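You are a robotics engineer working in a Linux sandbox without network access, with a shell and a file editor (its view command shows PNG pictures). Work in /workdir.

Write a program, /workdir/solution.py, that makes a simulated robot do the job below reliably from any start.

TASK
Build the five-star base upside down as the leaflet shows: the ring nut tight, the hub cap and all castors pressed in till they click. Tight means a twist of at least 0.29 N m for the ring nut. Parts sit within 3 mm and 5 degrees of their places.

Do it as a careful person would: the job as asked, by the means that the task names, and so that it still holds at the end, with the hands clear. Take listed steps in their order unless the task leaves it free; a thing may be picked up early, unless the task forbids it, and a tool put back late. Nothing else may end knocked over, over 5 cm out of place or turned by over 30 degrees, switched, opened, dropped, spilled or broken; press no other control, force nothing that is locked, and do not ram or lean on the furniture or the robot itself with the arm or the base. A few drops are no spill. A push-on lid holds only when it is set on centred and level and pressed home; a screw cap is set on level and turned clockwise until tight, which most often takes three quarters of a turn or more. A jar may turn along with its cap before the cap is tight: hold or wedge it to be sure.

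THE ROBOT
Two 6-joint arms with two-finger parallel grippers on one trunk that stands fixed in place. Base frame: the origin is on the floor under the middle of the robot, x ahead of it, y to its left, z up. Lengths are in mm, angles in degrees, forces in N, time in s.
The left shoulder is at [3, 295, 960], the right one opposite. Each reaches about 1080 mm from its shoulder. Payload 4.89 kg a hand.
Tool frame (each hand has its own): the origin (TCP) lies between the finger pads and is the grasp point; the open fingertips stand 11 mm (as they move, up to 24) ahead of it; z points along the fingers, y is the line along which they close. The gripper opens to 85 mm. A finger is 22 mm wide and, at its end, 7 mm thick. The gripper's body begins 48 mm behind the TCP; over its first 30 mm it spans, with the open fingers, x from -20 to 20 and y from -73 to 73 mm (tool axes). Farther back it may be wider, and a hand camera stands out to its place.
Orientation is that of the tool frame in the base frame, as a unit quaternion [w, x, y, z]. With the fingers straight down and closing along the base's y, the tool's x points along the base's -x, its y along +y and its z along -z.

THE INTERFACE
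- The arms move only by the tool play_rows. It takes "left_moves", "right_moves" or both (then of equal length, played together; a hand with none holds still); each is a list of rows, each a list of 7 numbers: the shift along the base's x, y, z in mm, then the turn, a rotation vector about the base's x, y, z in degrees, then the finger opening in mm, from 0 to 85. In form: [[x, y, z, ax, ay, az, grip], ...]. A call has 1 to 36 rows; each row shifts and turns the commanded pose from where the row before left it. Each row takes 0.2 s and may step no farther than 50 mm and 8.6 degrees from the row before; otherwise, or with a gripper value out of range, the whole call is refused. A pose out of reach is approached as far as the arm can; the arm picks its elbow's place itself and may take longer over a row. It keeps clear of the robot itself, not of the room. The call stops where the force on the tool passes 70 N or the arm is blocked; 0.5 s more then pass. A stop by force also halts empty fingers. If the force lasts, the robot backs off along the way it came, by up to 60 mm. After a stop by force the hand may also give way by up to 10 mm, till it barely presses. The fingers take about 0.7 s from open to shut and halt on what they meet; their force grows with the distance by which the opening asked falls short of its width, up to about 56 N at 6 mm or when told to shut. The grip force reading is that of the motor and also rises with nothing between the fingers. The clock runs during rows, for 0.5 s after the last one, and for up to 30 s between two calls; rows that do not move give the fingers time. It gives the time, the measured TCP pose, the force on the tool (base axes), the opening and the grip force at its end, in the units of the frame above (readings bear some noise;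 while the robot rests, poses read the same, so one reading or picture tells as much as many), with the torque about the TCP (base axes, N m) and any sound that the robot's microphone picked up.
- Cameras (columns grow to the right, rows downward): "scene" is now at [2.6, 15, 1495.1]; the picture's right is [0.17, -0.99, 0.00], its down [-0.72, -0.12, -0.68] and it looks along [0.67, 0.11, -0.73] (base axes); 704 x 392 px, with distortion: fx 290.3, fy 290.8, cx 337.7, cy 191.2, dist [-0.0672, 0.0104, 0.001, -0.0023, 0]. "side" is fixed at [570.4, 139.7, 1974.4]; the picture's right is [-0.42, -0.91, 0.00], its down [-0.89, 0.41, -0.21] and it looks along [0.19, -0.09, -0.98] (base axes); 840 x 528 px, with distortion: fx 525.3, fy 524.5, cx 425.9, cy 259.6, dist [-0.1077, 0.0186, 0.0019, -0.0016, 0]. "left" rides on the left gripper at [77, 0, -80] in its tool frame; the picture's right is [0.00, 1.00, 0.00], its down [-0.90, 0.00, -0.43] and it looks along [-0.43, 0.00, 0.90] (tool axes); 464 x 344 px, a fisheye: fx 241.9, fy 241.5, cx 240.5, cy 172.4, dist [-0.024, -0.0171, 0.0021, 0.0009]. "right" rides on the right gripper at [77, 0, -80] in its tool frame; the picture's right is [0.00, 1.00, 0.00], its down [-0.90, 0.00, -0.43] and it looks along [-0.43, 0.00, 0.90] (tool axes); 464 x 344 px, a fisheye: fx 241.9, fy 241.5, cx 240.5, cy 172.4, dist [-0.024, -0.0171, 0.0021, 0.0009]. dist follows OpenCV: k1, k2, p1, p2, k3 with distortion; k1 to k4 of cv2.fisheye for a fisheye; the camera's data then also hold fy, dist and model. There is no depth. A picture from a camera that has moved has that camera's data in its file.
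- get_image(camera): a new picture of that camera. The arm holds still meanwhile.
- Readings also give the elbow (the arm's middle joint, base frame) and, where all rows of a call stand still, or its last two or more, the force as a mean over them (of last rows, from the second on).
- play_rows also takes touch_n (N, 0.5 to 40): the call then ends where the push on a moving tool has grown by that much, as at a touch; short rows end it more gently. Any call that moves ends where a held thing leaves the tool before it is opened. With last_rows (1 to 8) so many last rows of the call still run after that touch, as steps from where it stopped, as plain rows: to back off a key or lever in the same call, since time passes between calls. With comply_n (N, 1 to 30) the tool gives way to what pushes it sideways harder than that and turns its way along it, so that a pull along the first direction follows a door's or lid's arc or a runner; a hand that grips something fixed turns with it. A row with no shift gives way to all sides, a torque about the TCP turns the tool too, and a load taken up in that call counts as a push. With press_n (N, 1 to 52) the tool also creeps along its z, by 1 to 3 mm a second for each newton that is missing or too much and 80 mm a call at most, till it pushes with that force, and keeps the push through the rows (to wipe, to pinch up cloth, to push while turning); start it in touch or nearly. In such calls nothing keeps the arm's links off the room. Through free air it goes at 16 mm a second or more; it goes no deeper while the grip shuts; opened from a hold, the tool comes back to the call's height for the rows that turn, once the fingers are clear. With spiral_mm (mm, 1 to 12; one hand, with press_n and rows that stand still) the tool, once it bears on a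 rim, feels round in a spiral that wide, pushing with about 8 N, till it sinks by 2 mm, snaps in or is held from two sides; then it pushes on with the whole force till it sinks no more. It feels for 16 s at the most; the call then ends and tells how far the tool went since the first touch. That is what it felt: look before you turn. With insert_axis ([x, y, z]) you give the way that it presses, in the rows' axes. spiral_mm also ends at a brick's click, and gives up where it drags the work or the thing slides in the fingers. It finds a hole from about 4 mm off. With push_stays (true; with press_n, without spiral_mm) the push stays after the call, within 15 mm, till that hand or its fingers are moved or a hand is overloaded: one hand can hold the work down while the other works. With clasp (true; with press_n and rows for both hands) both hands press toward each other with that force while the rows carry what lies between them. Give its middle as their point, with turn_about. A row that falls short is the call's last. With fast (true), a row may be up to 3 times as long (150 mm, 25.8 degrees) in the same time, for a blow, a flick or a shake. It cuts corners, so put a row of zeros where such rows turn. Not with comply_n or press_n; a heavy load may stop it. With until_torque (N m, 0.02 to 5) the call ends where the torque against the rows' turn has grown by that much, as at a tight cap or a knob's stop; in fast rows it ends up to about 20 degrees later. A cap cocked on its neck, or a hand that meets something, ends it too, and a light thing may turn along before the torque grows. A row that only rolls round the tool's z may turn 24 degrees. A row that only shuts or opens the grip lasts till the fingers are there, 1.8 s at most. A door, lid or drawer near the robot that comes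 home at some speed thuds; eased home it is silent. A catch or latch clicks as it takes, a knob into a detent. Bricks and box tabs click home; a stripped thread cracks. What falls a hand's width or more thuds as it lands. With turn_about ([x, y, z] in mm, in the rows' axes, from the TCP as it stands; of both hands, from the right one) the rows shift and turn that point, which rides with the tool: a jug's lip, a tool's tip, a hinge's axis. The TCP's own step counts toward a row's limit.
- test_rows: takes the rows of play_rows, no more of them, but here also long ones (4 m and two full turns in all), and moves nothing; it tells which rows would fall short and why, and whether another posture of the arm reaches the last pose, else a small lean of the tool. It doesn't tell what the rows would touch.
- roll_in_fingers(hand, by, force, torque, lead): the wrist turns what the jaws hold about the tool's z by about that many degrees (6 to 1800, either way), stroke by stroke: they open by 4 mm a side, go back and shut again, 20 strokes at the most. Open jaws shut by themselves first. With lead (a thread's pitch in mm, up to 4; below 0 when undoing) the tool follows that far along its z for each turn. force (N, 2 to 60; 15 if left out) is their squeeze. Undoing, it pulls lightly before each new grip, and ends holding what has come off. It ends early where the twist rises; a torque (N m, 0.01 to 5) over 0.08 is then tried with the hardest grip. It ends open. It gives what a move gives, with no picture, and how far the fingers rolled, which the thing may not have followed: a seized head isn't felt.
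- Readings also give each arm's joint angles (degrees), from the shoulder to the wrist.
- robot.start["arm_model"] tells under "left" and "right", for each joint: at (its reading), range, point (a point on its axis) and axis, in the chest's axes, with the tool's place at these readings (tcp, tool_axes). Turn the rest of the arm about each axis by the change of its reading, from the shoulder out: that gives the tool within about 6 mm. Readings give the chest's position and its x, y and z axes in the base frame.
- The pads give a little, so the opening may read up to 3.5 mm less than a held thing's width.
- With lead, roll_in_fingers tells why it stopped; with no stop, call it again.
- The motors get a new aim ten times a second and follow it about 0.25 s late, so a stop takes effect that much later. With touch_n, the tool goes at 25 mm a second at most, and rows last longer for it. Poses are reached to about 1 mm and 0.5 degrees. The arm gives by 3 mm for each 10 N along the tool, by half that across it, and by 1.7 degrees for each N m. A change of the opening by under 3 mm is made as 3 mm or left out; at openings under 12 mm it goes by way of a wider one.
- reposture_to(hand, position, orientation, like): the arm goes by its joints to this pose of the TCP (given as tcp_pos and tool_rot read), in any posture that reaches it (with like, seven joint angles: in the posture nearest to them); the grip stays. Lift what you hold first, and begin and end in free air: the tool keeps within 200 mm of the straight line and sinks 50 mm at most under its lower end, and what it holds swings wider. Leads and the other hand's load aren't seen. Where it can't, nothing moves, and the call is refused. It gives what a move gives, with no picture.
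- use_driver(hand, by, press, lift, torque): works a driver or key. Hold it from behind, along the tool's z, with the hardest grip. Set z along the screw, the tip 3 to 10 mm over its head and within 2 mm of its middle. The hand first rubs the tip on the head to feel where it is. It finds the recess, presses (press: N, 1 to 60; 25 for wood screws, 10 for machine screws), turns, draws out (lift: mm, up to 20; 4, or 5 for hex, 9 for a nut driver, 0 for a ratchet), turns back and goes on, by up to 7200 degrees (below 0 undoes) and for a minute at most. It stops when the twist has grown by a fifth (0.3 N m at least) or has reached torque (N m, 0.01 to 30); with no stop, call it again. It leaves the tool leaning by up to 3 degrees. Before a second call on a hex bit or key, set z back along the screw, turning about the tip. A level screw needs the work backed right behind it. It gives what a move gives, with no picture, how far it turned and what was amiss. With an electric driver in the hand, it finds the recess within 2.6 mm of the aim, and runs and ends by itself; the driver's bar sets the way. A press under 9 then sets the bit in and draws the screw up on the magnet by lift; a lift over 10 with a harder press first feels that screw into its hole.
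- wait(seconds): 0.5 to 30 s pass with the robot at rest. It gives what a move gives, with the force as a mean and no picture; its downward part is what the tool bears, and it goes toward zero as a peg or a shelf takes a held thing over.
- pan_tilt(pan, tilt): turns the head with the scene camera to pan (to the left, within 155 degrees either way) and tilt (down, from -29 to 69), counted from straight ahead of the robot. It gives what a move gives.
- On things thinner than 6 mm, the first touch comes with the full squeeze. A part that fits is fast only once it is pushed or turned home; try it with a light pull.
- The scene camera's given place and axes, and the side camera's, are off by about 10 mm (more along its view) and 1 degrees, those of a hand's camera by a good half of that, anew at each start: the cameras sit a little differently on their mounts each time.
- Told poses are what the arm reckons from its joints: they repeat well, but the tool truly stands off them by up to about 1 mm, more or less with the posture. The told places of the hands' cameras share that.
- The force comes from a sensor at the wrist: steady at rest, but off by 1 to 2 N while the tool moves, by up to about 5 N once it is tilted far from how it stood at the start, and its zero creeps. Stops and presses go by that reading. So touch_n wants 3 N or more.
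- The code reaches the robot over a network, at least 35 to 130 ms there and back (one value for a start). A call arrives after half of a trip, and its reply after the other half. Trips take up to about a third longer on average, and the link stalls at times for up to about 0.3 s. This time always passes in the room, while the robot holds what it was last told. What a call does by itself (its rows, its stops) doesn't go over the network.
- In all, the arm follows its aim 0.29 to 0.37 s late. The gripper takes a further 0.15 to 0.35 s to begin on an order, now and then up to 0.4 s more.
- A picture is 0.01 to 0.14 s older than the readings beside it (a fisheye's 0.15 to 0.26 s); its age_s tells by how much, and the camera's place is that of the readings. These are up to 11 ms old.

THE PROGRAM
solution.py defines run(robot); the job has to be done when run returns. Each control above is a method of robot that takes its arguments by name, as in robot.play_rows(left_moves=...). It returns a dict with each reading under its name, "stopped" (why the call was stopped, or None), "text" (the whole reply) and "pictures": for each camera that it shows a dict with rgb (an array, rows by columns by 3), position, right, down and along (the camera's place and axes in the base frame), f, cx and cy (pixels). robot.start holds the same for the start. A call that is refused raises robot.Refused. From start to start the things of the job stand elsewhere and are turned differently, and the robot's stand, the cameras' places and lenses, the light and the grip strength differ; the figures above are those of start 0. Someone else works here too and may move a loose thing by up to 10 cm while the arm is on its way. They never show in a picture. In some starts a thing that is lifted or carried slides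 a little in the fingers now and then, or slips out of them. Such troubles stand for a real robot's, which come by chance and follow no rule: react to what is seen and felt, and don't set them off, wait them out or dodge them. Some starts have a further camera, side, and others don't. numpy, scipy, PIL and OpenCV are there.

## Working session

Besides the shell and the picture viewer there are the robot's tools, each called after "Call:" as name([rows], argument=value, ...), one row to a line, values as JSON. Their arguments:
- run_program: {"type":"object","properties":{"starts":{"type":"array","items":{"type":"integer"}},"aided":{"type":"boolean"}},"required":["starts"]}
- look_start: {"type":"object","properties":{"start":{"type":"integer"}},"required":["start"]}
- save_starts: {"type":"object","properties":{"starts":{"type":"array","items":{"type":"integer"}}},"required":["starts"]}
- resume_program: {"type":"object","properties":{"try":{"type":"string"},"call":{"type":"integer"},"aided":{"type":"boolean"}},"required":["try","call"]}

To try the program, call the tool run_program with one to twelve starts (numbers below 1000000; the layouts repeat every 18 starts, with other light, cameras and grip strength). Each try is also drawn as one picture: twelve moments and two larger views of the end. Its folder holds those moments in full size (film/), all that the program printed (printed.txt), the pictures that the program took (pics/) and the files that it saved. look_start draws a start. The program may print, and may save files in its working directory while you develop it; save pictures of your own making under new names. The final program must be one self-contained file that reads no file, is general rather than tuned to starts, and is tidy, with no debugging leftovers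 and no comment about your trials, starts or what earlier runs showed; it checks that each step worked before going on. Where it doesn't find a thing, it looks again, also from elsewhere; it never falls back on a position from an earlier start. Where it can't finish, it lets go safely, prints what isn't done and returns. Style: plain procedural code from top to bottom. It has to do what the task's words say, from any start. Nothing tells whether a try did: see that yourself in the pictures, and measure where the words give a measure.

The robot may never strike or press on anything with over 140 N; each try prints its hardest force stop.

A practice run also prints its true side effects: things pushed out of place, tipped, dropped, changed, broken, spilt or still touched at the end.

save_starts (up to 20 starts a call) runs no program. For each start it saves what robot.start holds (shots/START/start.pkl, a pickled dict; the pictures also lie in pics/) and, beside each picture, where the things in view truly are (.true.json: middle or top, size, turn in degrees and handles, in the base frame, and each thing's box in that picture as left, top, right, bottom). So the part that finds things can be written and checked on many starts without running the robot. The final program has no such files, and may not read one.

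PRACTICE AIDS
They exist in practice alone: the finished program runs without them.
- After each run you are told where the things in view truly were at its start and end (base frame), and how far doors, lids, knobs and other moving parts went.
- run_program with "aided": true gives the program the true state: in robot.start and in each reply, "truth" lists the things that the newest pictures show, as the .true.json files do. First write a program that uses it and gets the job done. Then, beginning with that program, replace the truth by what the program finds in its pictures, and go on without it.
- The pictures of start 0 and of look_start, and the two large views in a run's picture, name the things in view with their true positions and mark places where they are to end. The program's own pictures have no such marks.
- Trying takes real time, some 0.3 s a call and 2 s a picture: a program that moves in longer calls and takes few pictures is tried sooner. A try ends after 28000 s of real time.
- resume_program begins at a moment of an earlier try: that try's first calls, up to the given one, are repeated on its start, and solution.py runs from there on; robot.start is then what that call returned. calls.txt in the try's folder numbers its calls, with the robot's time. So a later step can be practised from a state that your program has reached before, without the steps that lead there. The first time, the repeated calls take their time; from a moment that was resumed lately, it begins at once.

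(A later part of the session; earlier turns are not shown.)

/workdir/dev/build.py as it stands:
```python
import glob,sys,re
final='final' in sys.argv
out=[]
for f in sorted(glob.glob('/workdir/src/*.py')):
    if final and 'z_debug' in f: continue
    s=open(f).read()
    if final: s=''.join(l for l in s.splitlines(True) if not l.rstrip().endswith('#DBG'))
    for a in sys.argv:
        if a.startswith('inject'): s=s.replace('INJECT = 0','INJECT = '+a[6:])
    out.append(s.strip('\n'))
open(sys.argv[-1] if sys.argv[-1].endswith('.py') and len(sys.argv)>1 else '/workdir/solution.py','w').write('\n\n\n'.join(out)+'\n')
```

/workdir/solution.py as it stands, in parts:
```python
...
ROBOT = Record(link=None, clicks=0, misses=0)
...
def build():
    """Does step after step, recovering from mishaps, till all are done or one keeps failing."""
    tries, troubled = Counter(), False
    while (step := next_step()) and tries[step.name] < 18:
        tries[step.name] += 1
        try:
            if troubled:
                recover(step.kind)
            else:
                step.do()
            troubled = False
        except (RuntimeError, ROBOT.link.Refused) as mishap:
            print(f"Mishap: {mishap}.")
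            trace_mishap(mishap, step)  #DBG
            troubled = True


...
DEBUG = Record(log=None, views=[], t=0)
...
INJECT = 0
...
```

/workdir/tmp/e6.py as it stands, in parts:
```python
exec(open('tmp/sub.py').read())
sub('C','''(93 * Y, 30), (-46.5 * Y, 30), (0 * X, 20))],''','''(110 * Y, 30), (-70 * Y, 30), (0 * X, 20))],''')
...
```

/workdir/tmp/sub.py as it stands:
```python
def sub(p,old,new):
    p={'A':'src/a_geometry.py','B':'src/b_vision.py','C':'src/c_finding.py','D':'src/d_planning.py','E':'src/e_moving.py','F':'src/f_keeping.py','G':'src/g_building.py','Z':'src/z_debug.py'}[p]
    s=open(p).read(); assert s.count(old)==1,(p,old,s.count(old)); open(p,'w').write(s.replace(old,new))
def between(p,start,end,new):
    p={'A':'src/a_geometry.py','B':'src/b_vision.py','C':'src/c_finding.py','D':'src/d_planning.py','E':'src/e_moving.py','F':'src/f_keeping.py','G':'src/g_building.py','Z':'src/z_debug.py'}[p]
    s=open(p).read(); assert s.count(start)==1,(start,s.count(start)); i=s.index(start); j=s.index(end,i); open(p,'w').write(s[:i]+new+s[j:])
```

View /workdir/tmp/v.png

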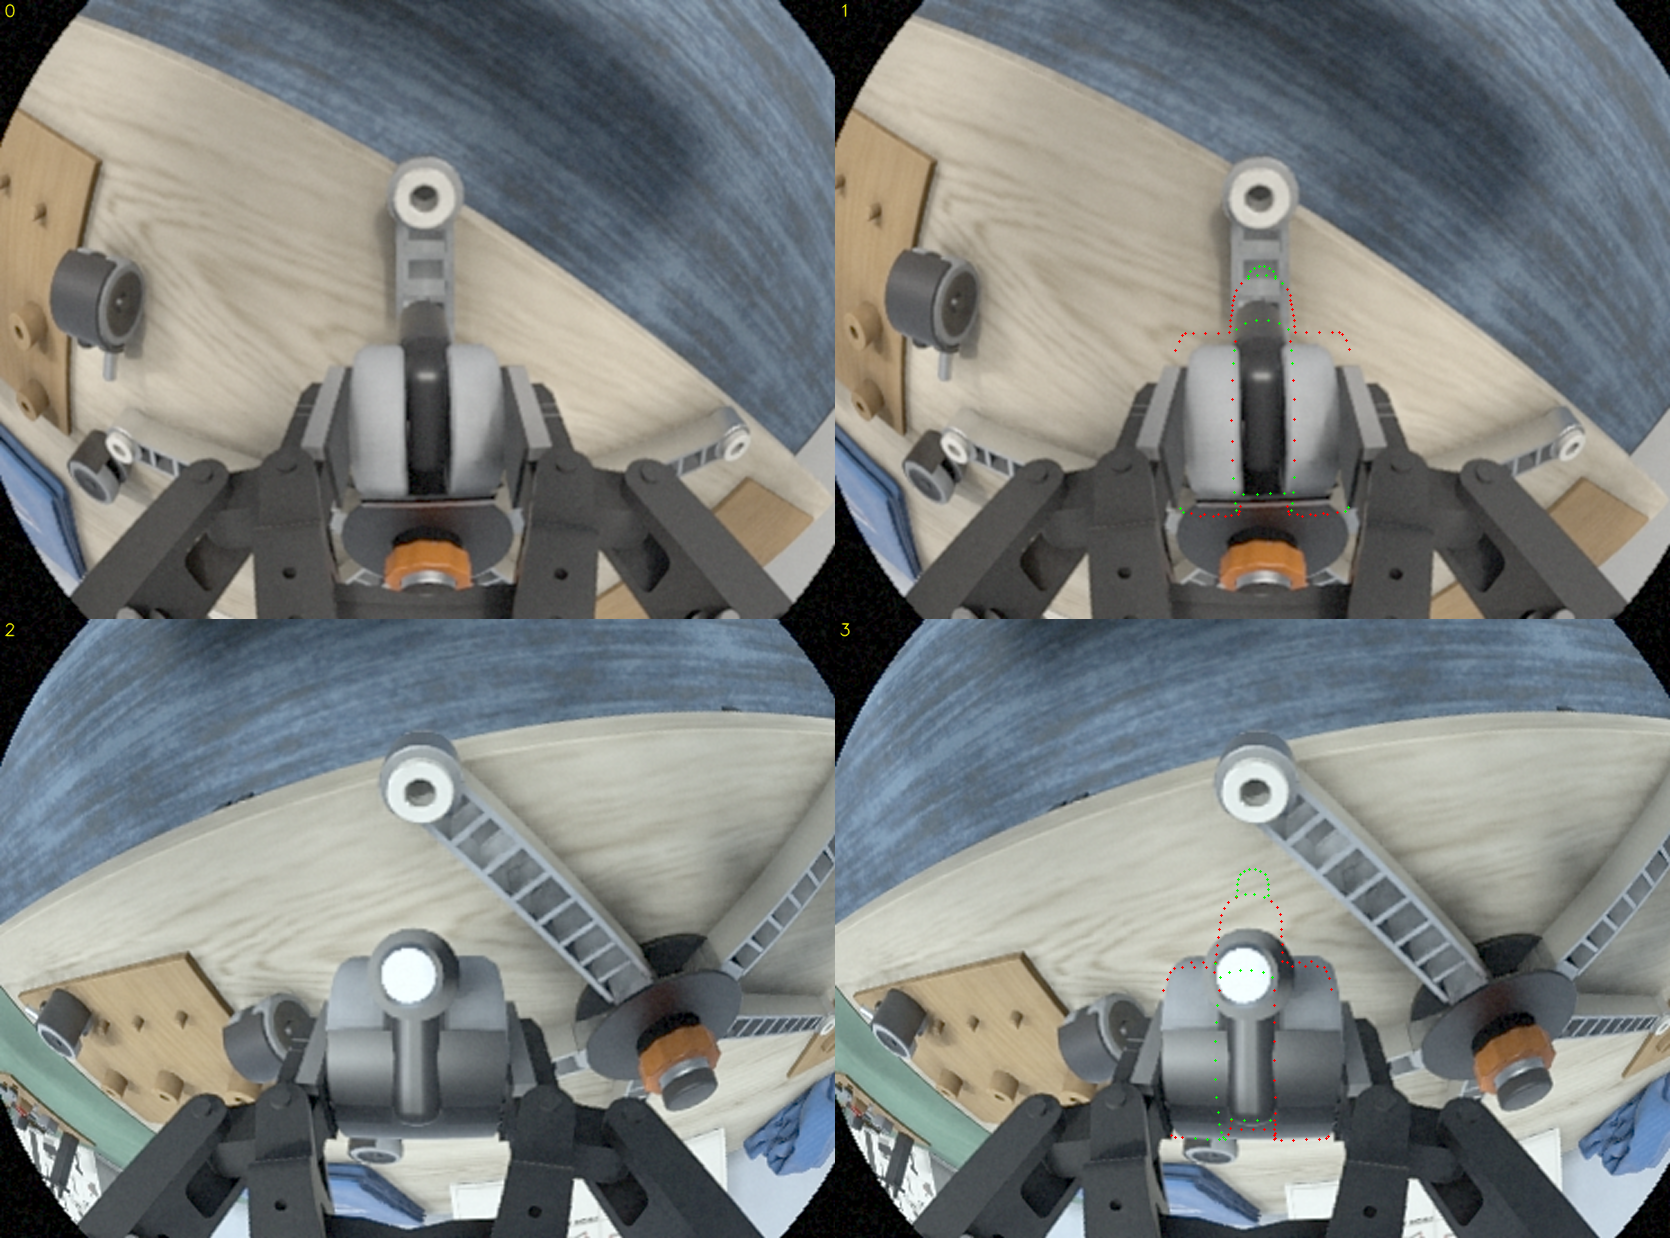

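```bash
cd /workdir && cp -r src tmp/src_v19 && python3 dev/build.py final && wc -l solution.py && awk 'length>100' solution.py; grep -n "DBG\|trace\|DEBUG\|INJECT\|pickle\|open(\|truth\|say(" solution.py; python3 -m pyflakes solution.py 2>&1 | head; python3 -c "
import ast,sys
t=ast.parse(open('solution.py').read())
names=[n.id for n in ast.walk(t) if isinstance(n,ast.Name) and isinstance(n.ctx,ast.Load)]
for n in t.body:
    if isinstance(n,ast.FunctionDef) and n.name not in names: print('unused',n.name)
    if isinstance(n,ast.Assign):
        for x in ast.walk(n.targets[0]):
            if isinstance(x,ast.Name) and x.id not in names: print('unused',x.id)
for f in ast.walk(t):
    if isinstance(f,ast.FunctionDef):
        st={x.id for x in ast.walk(f) if isinstance(x,ast.Name) and isinstance(x.ctx,ast.Store)}|{a.arg for a in f.args.args}
        ld={x.id for x in ast.walk(f) if isinstance(x,ast.Name) and isinstance(x.ctx,ast.Load)}
        if st-ld-{'_'}: print(f.name,st-ld-{'_'})
"; cat src/b_vision.py; grep -n "#" solution.py | grep -v "# ----" | cut -c1-170
```

```text
1776 solution.py
598:    """Of rival poses of one part, each within reach of the truth, fits the best; gives it with
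python3.13: No module named pyflakes
unused run
# ------------------------------------------------------------------------------------ seeing

HANDS = ("left", "right")
MOUNT = {hand: np.eye(4) for hand in HANDS}     # each camera's true place in its told frame
WOOD = {}                                       # the table's colour as each camera sees it


def new_view(hand, picture, tool, opening):
    axes = np.array([picture["right"], picture["down"], picture["along"]], float).T
    left, _, right = np.linalg.svd(axes)
    return Record(hand=hand, told=frame(picture["position"], left @ right), maps=None,
                  rgb=np.asarray(picture["rgb"]), bend=np.array(picture["dist"], float),
                  focus=np.array([picture["f"], picture["fy"]]),
                  centre=np.array([picture["cx"], picture["cy"]]),
                  gripper=thing("hand", tool, hand_shape(round(opening))))


def camera(view):
    return view.told @ MOUNT[view.hand]


def project(view, points):
    """The pixels of points in a fisheye picture."""
    local = apply(inverse(camera(view)), points)
    aside = length(local[..., :2]) + 1e-9
    angle = np.minimum(np.arctan2(aside, local[..., 2]), 1.3)
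    bent = angle * (1 + angle ** 2 * np.polyval(view.bend[::-1], angle ** 2))
    return local[..., :2] * (bent / aside)[..., None] * view.focus + view.centre


def in_picture(view, pixels):
    size = np.array(view.rgb.shape[1::-1])
    return (np.all((pixels > 5) & (pixels < size - 6), axis=-1)
            & (length((pixels - view.centre) / view.focus) < 0.95))


def sample(image, pixels):
    return cv2.remap(image, pixels.astype(np.float32), None, cv2.INTER_LINEAR)


def learn_wood(views):
    """Takes the commonest light colour in the upper halves of the pictures for the table's."""
    for hand in HANDS:
        colours = np.concatenate([v.rgb[20:190:4, 60:400:4].reshape(-1, 3)
                                  for v in views if v.hand == hand]) + 1.0
        light = colours[colours.sum(1) > np.percentile(colours.sum(1), 70)]
        WOOD[hand] = np.median(light, axis=0)


def maps(view):
    """Brightness and warmth for finding edges, and how much each pixel is like each paint."""
    if view.maps is None:
        rgb = cv2.GaussianBlur(view.rgb.astype(np.float32), (0, 0), 0.7)
        red, green, blue = cv2.split((rgb + 4) / (WOOD[view.hand] + 4).astype(np.float32))
        light = (red + green + blue) / 3
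        warmth = np.log(red / blue)
        neutral = (ramp(warmth, -0.04, -0.14) * ramp(warmth, -0.56, -0.44)
                   * ramp(np.log(green ** 2 / (red * blue)), 0.26, 0.14))
        likeness = [neutral, neutral * ramp(light, 0.42, 0.26), neutral * ramp(light, 0.6, 0.9),
                    ramp(warmth, 0.7, 1.0)]
        view.maps = Record(edges=cv2.merge([light, red - 0.72 * blue]), paints=cv2.merge(likeness),
                           warmth=warmth)
    return view.maps


def ramp(values, none, full):
    return np.clip((values - none) / (full - none), 0, 1).astype(np.float32)


def outline(view, item, others):
    """The thing's edges that the view should show, with the change of look across each."""
    eye = camera(view)[:3, 3]
    points, along, one, other = np.moveaxis(item.shape.samples, 1, 0)
    sight = points - apply(inverse(item.pose), eye)
    faces_one, faces_other = np.sum(one * sight, 1) < 0, np.sum(other * sight, 1) < 0
    keep = (faces_one != faces_other) | (faces_one & (np.sum(one * other, 1) < 0.6))
    keep &= in_picture(view, project(view, apply(item.pose, points)))
    points, along = points[keep], along[keep]
    sight = apply(item.pose, points) - eye
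    across = unit(np.cross(sight, along @ item.pose[:3, :3].T))
    step = across * length(sight)[:, None] * 1.2 / view.focus[0]
    scene = [item, view.gripper] + [o for o in others if o is not item]
    far, paint, normal = (np.split(found, 3) for found in
                          cast(scene, eye, unit(np.r_[sight, sight - step, sight + step])))
    before, after = LOOKS[paint[1]], LOOKS[paint[2]]
    lighter = 1.0 * (after[:, 0] > before[:, 1]) - (after[:, 1] < before[:, 0])
    warmer = np.nan_to_num(after[:, 2] - before[:, 2])
    warmer = np.sign(warmer) * (abs(warmer) > 0.5)
    keep = (far[0] > length(sight) - 1) & (paint[1] != HAND) & (paint[2] != HAND)
    keep &= (paint[1] != paint[2]) | (np.sum(normal[1] * normal[2], 1) < 0.6)
    weight = np.where((lighter != 0) | (warmer != 0), 1, 0.3)
    return Record(view=view, item=item, points=points[keep], along=along[keep], across=across[keep],
                  lighter=lighter[keep], warmer=warmer[keep], weight=weight[keep])


def find_edges(line, reach):
    """Looks across each expected edge for the picture's own, up to reach pixels away."""
    view, pose = line.view, line.item.pose
    points = apply(pose, line.points)
    pixels = project(view, points)
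    along = unit(project(view, points + 0.1 * line.along @ pose[:3, :3].T) - pixels)
    line.normal = along[:, ::-1] * (1, -1)
    side = np.sum((project(view, points + 0.1 * line.across) - pixels) * line.normal, 1)
    line.normal *= np.sign(side)[:, None]
    steps = np.arange(-reach - 1.5, reach + 1.51, 0.5)
    strip = pixels[:, None] + steps[:, None] * line.normal[:, None]
    profile = sum(sample(maps(view).edges, strip + k * along[:, None]) for k in (-1, 0, 1)) / 3
    rise, steps = profile[:, 4:] - profile[:, :-4], steps[2:-2]
    lighter = np.where(line.lighter[:, None] == 0, abs(rise[..., 0]),
                       np.maximum(rise[..., 0] * line.lighter[:, None], 0))
    strength = np.hypot(lighter, 2 * np.maximum(rise[..., 1] * line.warmer[:, None], 0))
    peaks = (strength[:, 1:-1] >= strength[:, :-2]) & (strength[:, 1:-1] > strength[:, 2:])
    merit = np.sqrt(strength[:, 1:-1]) * peaks * np.exp(-0.7 * (steps[1:-1] / reach) ** 2)
    rows, best = np.arange(len(points)), np.argmax(merit, axis=1) + 1
    low, top, high = (strength[rows, best + k] for k in (-1, 0, 1))
    offset = steps[best] + np.clip(0.25 * (low - high) / np.minimum(low + high - 2 * top, -1e-6),
                                   -0.5, 0.5)
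    line.found = pixels + offset[:, None] * line.normal
    line.trust = line.weight * ramp(top, 0.03, 0.12) * peaks.any(1)


def edge_errors(line):
    """How many pixels each edge is off, and how that changes with a shift of its point."""
    points = apply(line.item.pose, line.points)
    pixels = project(line.view, points + np.r_[[0 * X], 0.1 * np.eye(3)][:, None])
    errors = np.sum((pixels - line.found) * line.normal, axis=-1)
    return errors[0], (errors[1:] - errors[0]).T / 0.1, points


def fit(items, views, others, slack, axes=np.eye(3), reaches=(6, 4, 2.5, 2), calibrate=None):
    """Moves things as one till their edges lie on the pictures'; gives the share that match.

    slack is how far they are likely to be off along and about the axes (three mm, three degrees).
    With calibrate, that hand's camera is moved on its mount as well.
    """
    spread = np.r_[slack, [8, 8, 8, 1.5, 1.5, 1.5] if calibrate else []]
    moved, score = np.zeros(len(spread)), 0
    for reach in reaches:
        lines = [outline(view, item, others) for view, item in product(views, items)]
        lines = [line for line in lines if len(line.points)]
        if sum(line.weight.sum() for line in lines) < 10:
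            return 0
        for line in lines:
            find_edges(line, reach)
        trust = np.concatenate([line.trust for line in lines])
        for _ in range(4):
            errors, slopes, pivot = [], [], middle(items[0])
            for line in lines:
                error, slope, points = edge_errors(line)
                columns = [slope @ axes, np.radians(np.cross(points - pivot, slope)) @ axes]
                if calibrate:
                    eye = camera(line.view)
                    columns += [-slope @ eye[:3, :3],
                                -np.radians(np.cross(points - eye[:3, 3], slope)) @ eye[:3, :3]]
                errors.append(error)
                slopes.append(np.hstack(columns))
            errors, slopes = np.concatenate(errors), np.concatenate(slopes)
            weighted = slopes.T * trust / (1 + (errors / (0.3 * reach)) ** 2) / 4
            step = -np.linalg.solve(weighted @ slopes + np.diag(spread ** -2.0),
                                    weighted @ errors + moved / spread ** 2)
            moved += step
            for item in items:
                item.pose = shifted(turned(item.pose, turn(axes @ step[3:6], 1), pivot),
                                    axes @ step[:3])
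            if calibrate:
                MOUNT[calibrate] = MOUNT[calibrate] @ frame(step[6:9], turn(step[9:], 1))
        score = trust @ ramp(abs(errors), 1.6, 0.8) / sum(line.weight.sum() for line in lines)
    return score
88:SHINY = -1                              # looks like alloy where it faces up, else like a mirror
89:# How each paint may look: its least and most brightness and its warmth of colour (the table has
90:# 1 of each), then how far it passes for colourless, dark, white and orange.
160:PIN, SOCKET = 34.4, 194.4   # from the hub's axis to a leg's first hole, and on to its socket
161:STEM = np.array([20, 0, -56.4])         # the tip of a castor's stem, from between its wheels
167:# Each part has z up as it sits in the finished base, and its origin on its axis.
273:MOUNT = {hand: np.eye(4) for hand in HANDS}     # each camera's true place in its told frame
274:WOOD = {}                                       # the table's colour as each camera sees it
442:TOP = 740                                       # the height of the table
446:# How each part may rest: its turn from upright, and the yaws in which it is looked for.
454:FLAT = (3, 3, 0.05, 0.05, 0.05, 3)              # the slack of a thing that can only slide
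455:# Bare metal is dark or white as the light falls, so there the outline has to count.
609:            pose = frame(pose[:3, 3], turn(Z, heading(pose[:3, 1]) - 90))   # upright in a post
706:    # What lies behind the boards is not part of the job.
717:CORNER = np.array([350, -850])                  # where the height maps begin
719:MISSES = []                                     # tool poses that aren't to be tried again
720:LENS, SIGHT = np.array([77, 0, -80]), np.array([-0.43, 0, 0.903])   # the camera on the tool
778:        points += [(x, side * y, tip - z) for x in (-14, 0, 14)     # the knuckles stay wide
874:             + grips_round((0, 0, 0), -20, 44, (-15, -30, -45), (180,), 2)   # the stem is hidden
876:    # Square to the stem, one pad bears on the stem's boss, which holds less surely than a tread.
885:    for face in FACES:      # along the stem, with one pad on the flat rib beside the boss
890:    for face in FACES:      # at other yaws the boss stands out, so these take the upper wheel
894:    for y in (17, -17):     # on its treads with the hood up, by one wheel and the hood's edge
901:FACES = (AXLE, FLIP @ AXLE)                     # have z up where a castor lies on a wheel
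902:LYING = frame(rotation=turn(Y, 78.6))           # has z up where a bush lies on its side
912:             + grips_round((0, 0, 24.5), 15, 24, (-15, -30, -45), price=2)  # the shank is hidden
920:# How far from lying flat a part may be let go; it then tips over the rest of the way.
1002:    # A bush is let go above its seat, where the fingertips meet the leg, and slides home.
1007:    if kind == "castor":        # once fitted, it stands in the way of taking others close by
1014:        costs = grip_costs(kind, rests, heights)        # by hand, rest, tip, spin and grip
1103:# For each arm: its readings, the opening asked for, the one with which it lets go, what it holds
1104:# and the pose of that in the tool frame.
1175:    if count > 2 and not ARMS[hand].load:       # high enough for parts that aren't known
1272:TOURS = cycle([(0, 0, 0), (-40, -130, 30), (-100, 70, -40)])    # ahead, outwards and yaw
1337:        if score > 0.45:                        # the smaller turn is the likelier one
1430:# How deep each part goes into its place, how far short of that it may stop by a light push, and
1431:# how far the hand stands back to see the place.
1434:TIGHT = 0.29                                    # N m
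1444:    if early or angle_between(item.pose[2, :3], rest[2, :3]) > 15:  # it may fall the wrong way
1522:    if item.kind == "castor":           # it rolls easily about its axle
1524:    former = item.pose[:3, :3] @ arm.origins[0].pose[2, :3]     # what was up when it was lifted
1549:    if short < left < depth - 3:                # caught on the way in
1640:    choice.grip.price += 2                      # it stays so if this grip fails the part
```

```bash
cd /workdir && python3 - <<'E'
exec(open('tmp/sub.py').read())
sub('C','''"""Of rival poses of one part, each within reach of the truth, fits the best; gives it with
    its merit,''','''"""Of rival poses of one part, each within reach of its place, fits the best; gives it with
    its merit,''')
sub('G','''            troubled = False
        except (RuntimeError, ROBOT.link.Refused) as mishap:''','''            troubled = False
        except (RuntimeError, ValueError, ROBOT.link.Refused) as mishap:''')
E
python3 dev/build.py final && cp solution.py tmp/final_v20.py && python3 -c "import solution" && awk 'length>100' solution.py; grep -c "DBG\|trace\|DEBUG\|INJECT\|truth" solution.py; tail -n 50 solution.py; md5sum solution.py
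```

```text
0
        missing = COUNTS[kind] - len(parts(kind, True))
        if missing:
            return Record(name=f"fitting {missing} {kind}(s)", kind=kind, do=partial(advance, kind))
        if kind == "nut" and not SCENE.tight:
            return Record(name="tightening the ring nut", kind=kind, do=tighten)
    return None


def build():
    """Does step after step, recovering from mishaps, till all are done or one keeps failing."""
    tries, troubled = Counter(), False
    while (step := next_step()) and tries[step.name] < 18:
        tries[step.name] += 1
        try:
            if troubled:
                recover(step.kind)
            else:
                step.do()
            troubled = False
        except (RuntimeError, ValueError, ROBOT.link.Refused) as mishap:
            print(f"Mishap: {mishap}.")
            troubled = True


def stand_clear(hand):
    """Lets go of what the hand holds and takes it away from the work."""
    arm = ARMS[hand]
    try:
        if arm.load:
            lay_aside(hand)
        elif arm.opening == 0:
            release(hand)
        travel(hand, PARKS[hand], 85)
    except (RuntimeError, ROBOT.link.Refused) as mishap:
        print(f"Mishap: {mishap}.")
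        if arm.load:
            feel_down(hand, shifted(arm.pose, (TOP - arm.pose[2, 3]) * Z))
            release(hand)
        lift(hand, 80)


def run(robot):
    ROBOT.link = robot
    cv2.setNumThreads(1)
    note(robot.start)
    build()
    for hand in sorted(HANDS, key=lambda side: ARMS[side].pose[2, 3]):
        stand_clear(hand)
    undone = next_step()
    print(f"Not done: {undone.name} and the steps after it." if undone else "The base is built.")
3a4c760335166614251956d512cd461d  solution.py
```

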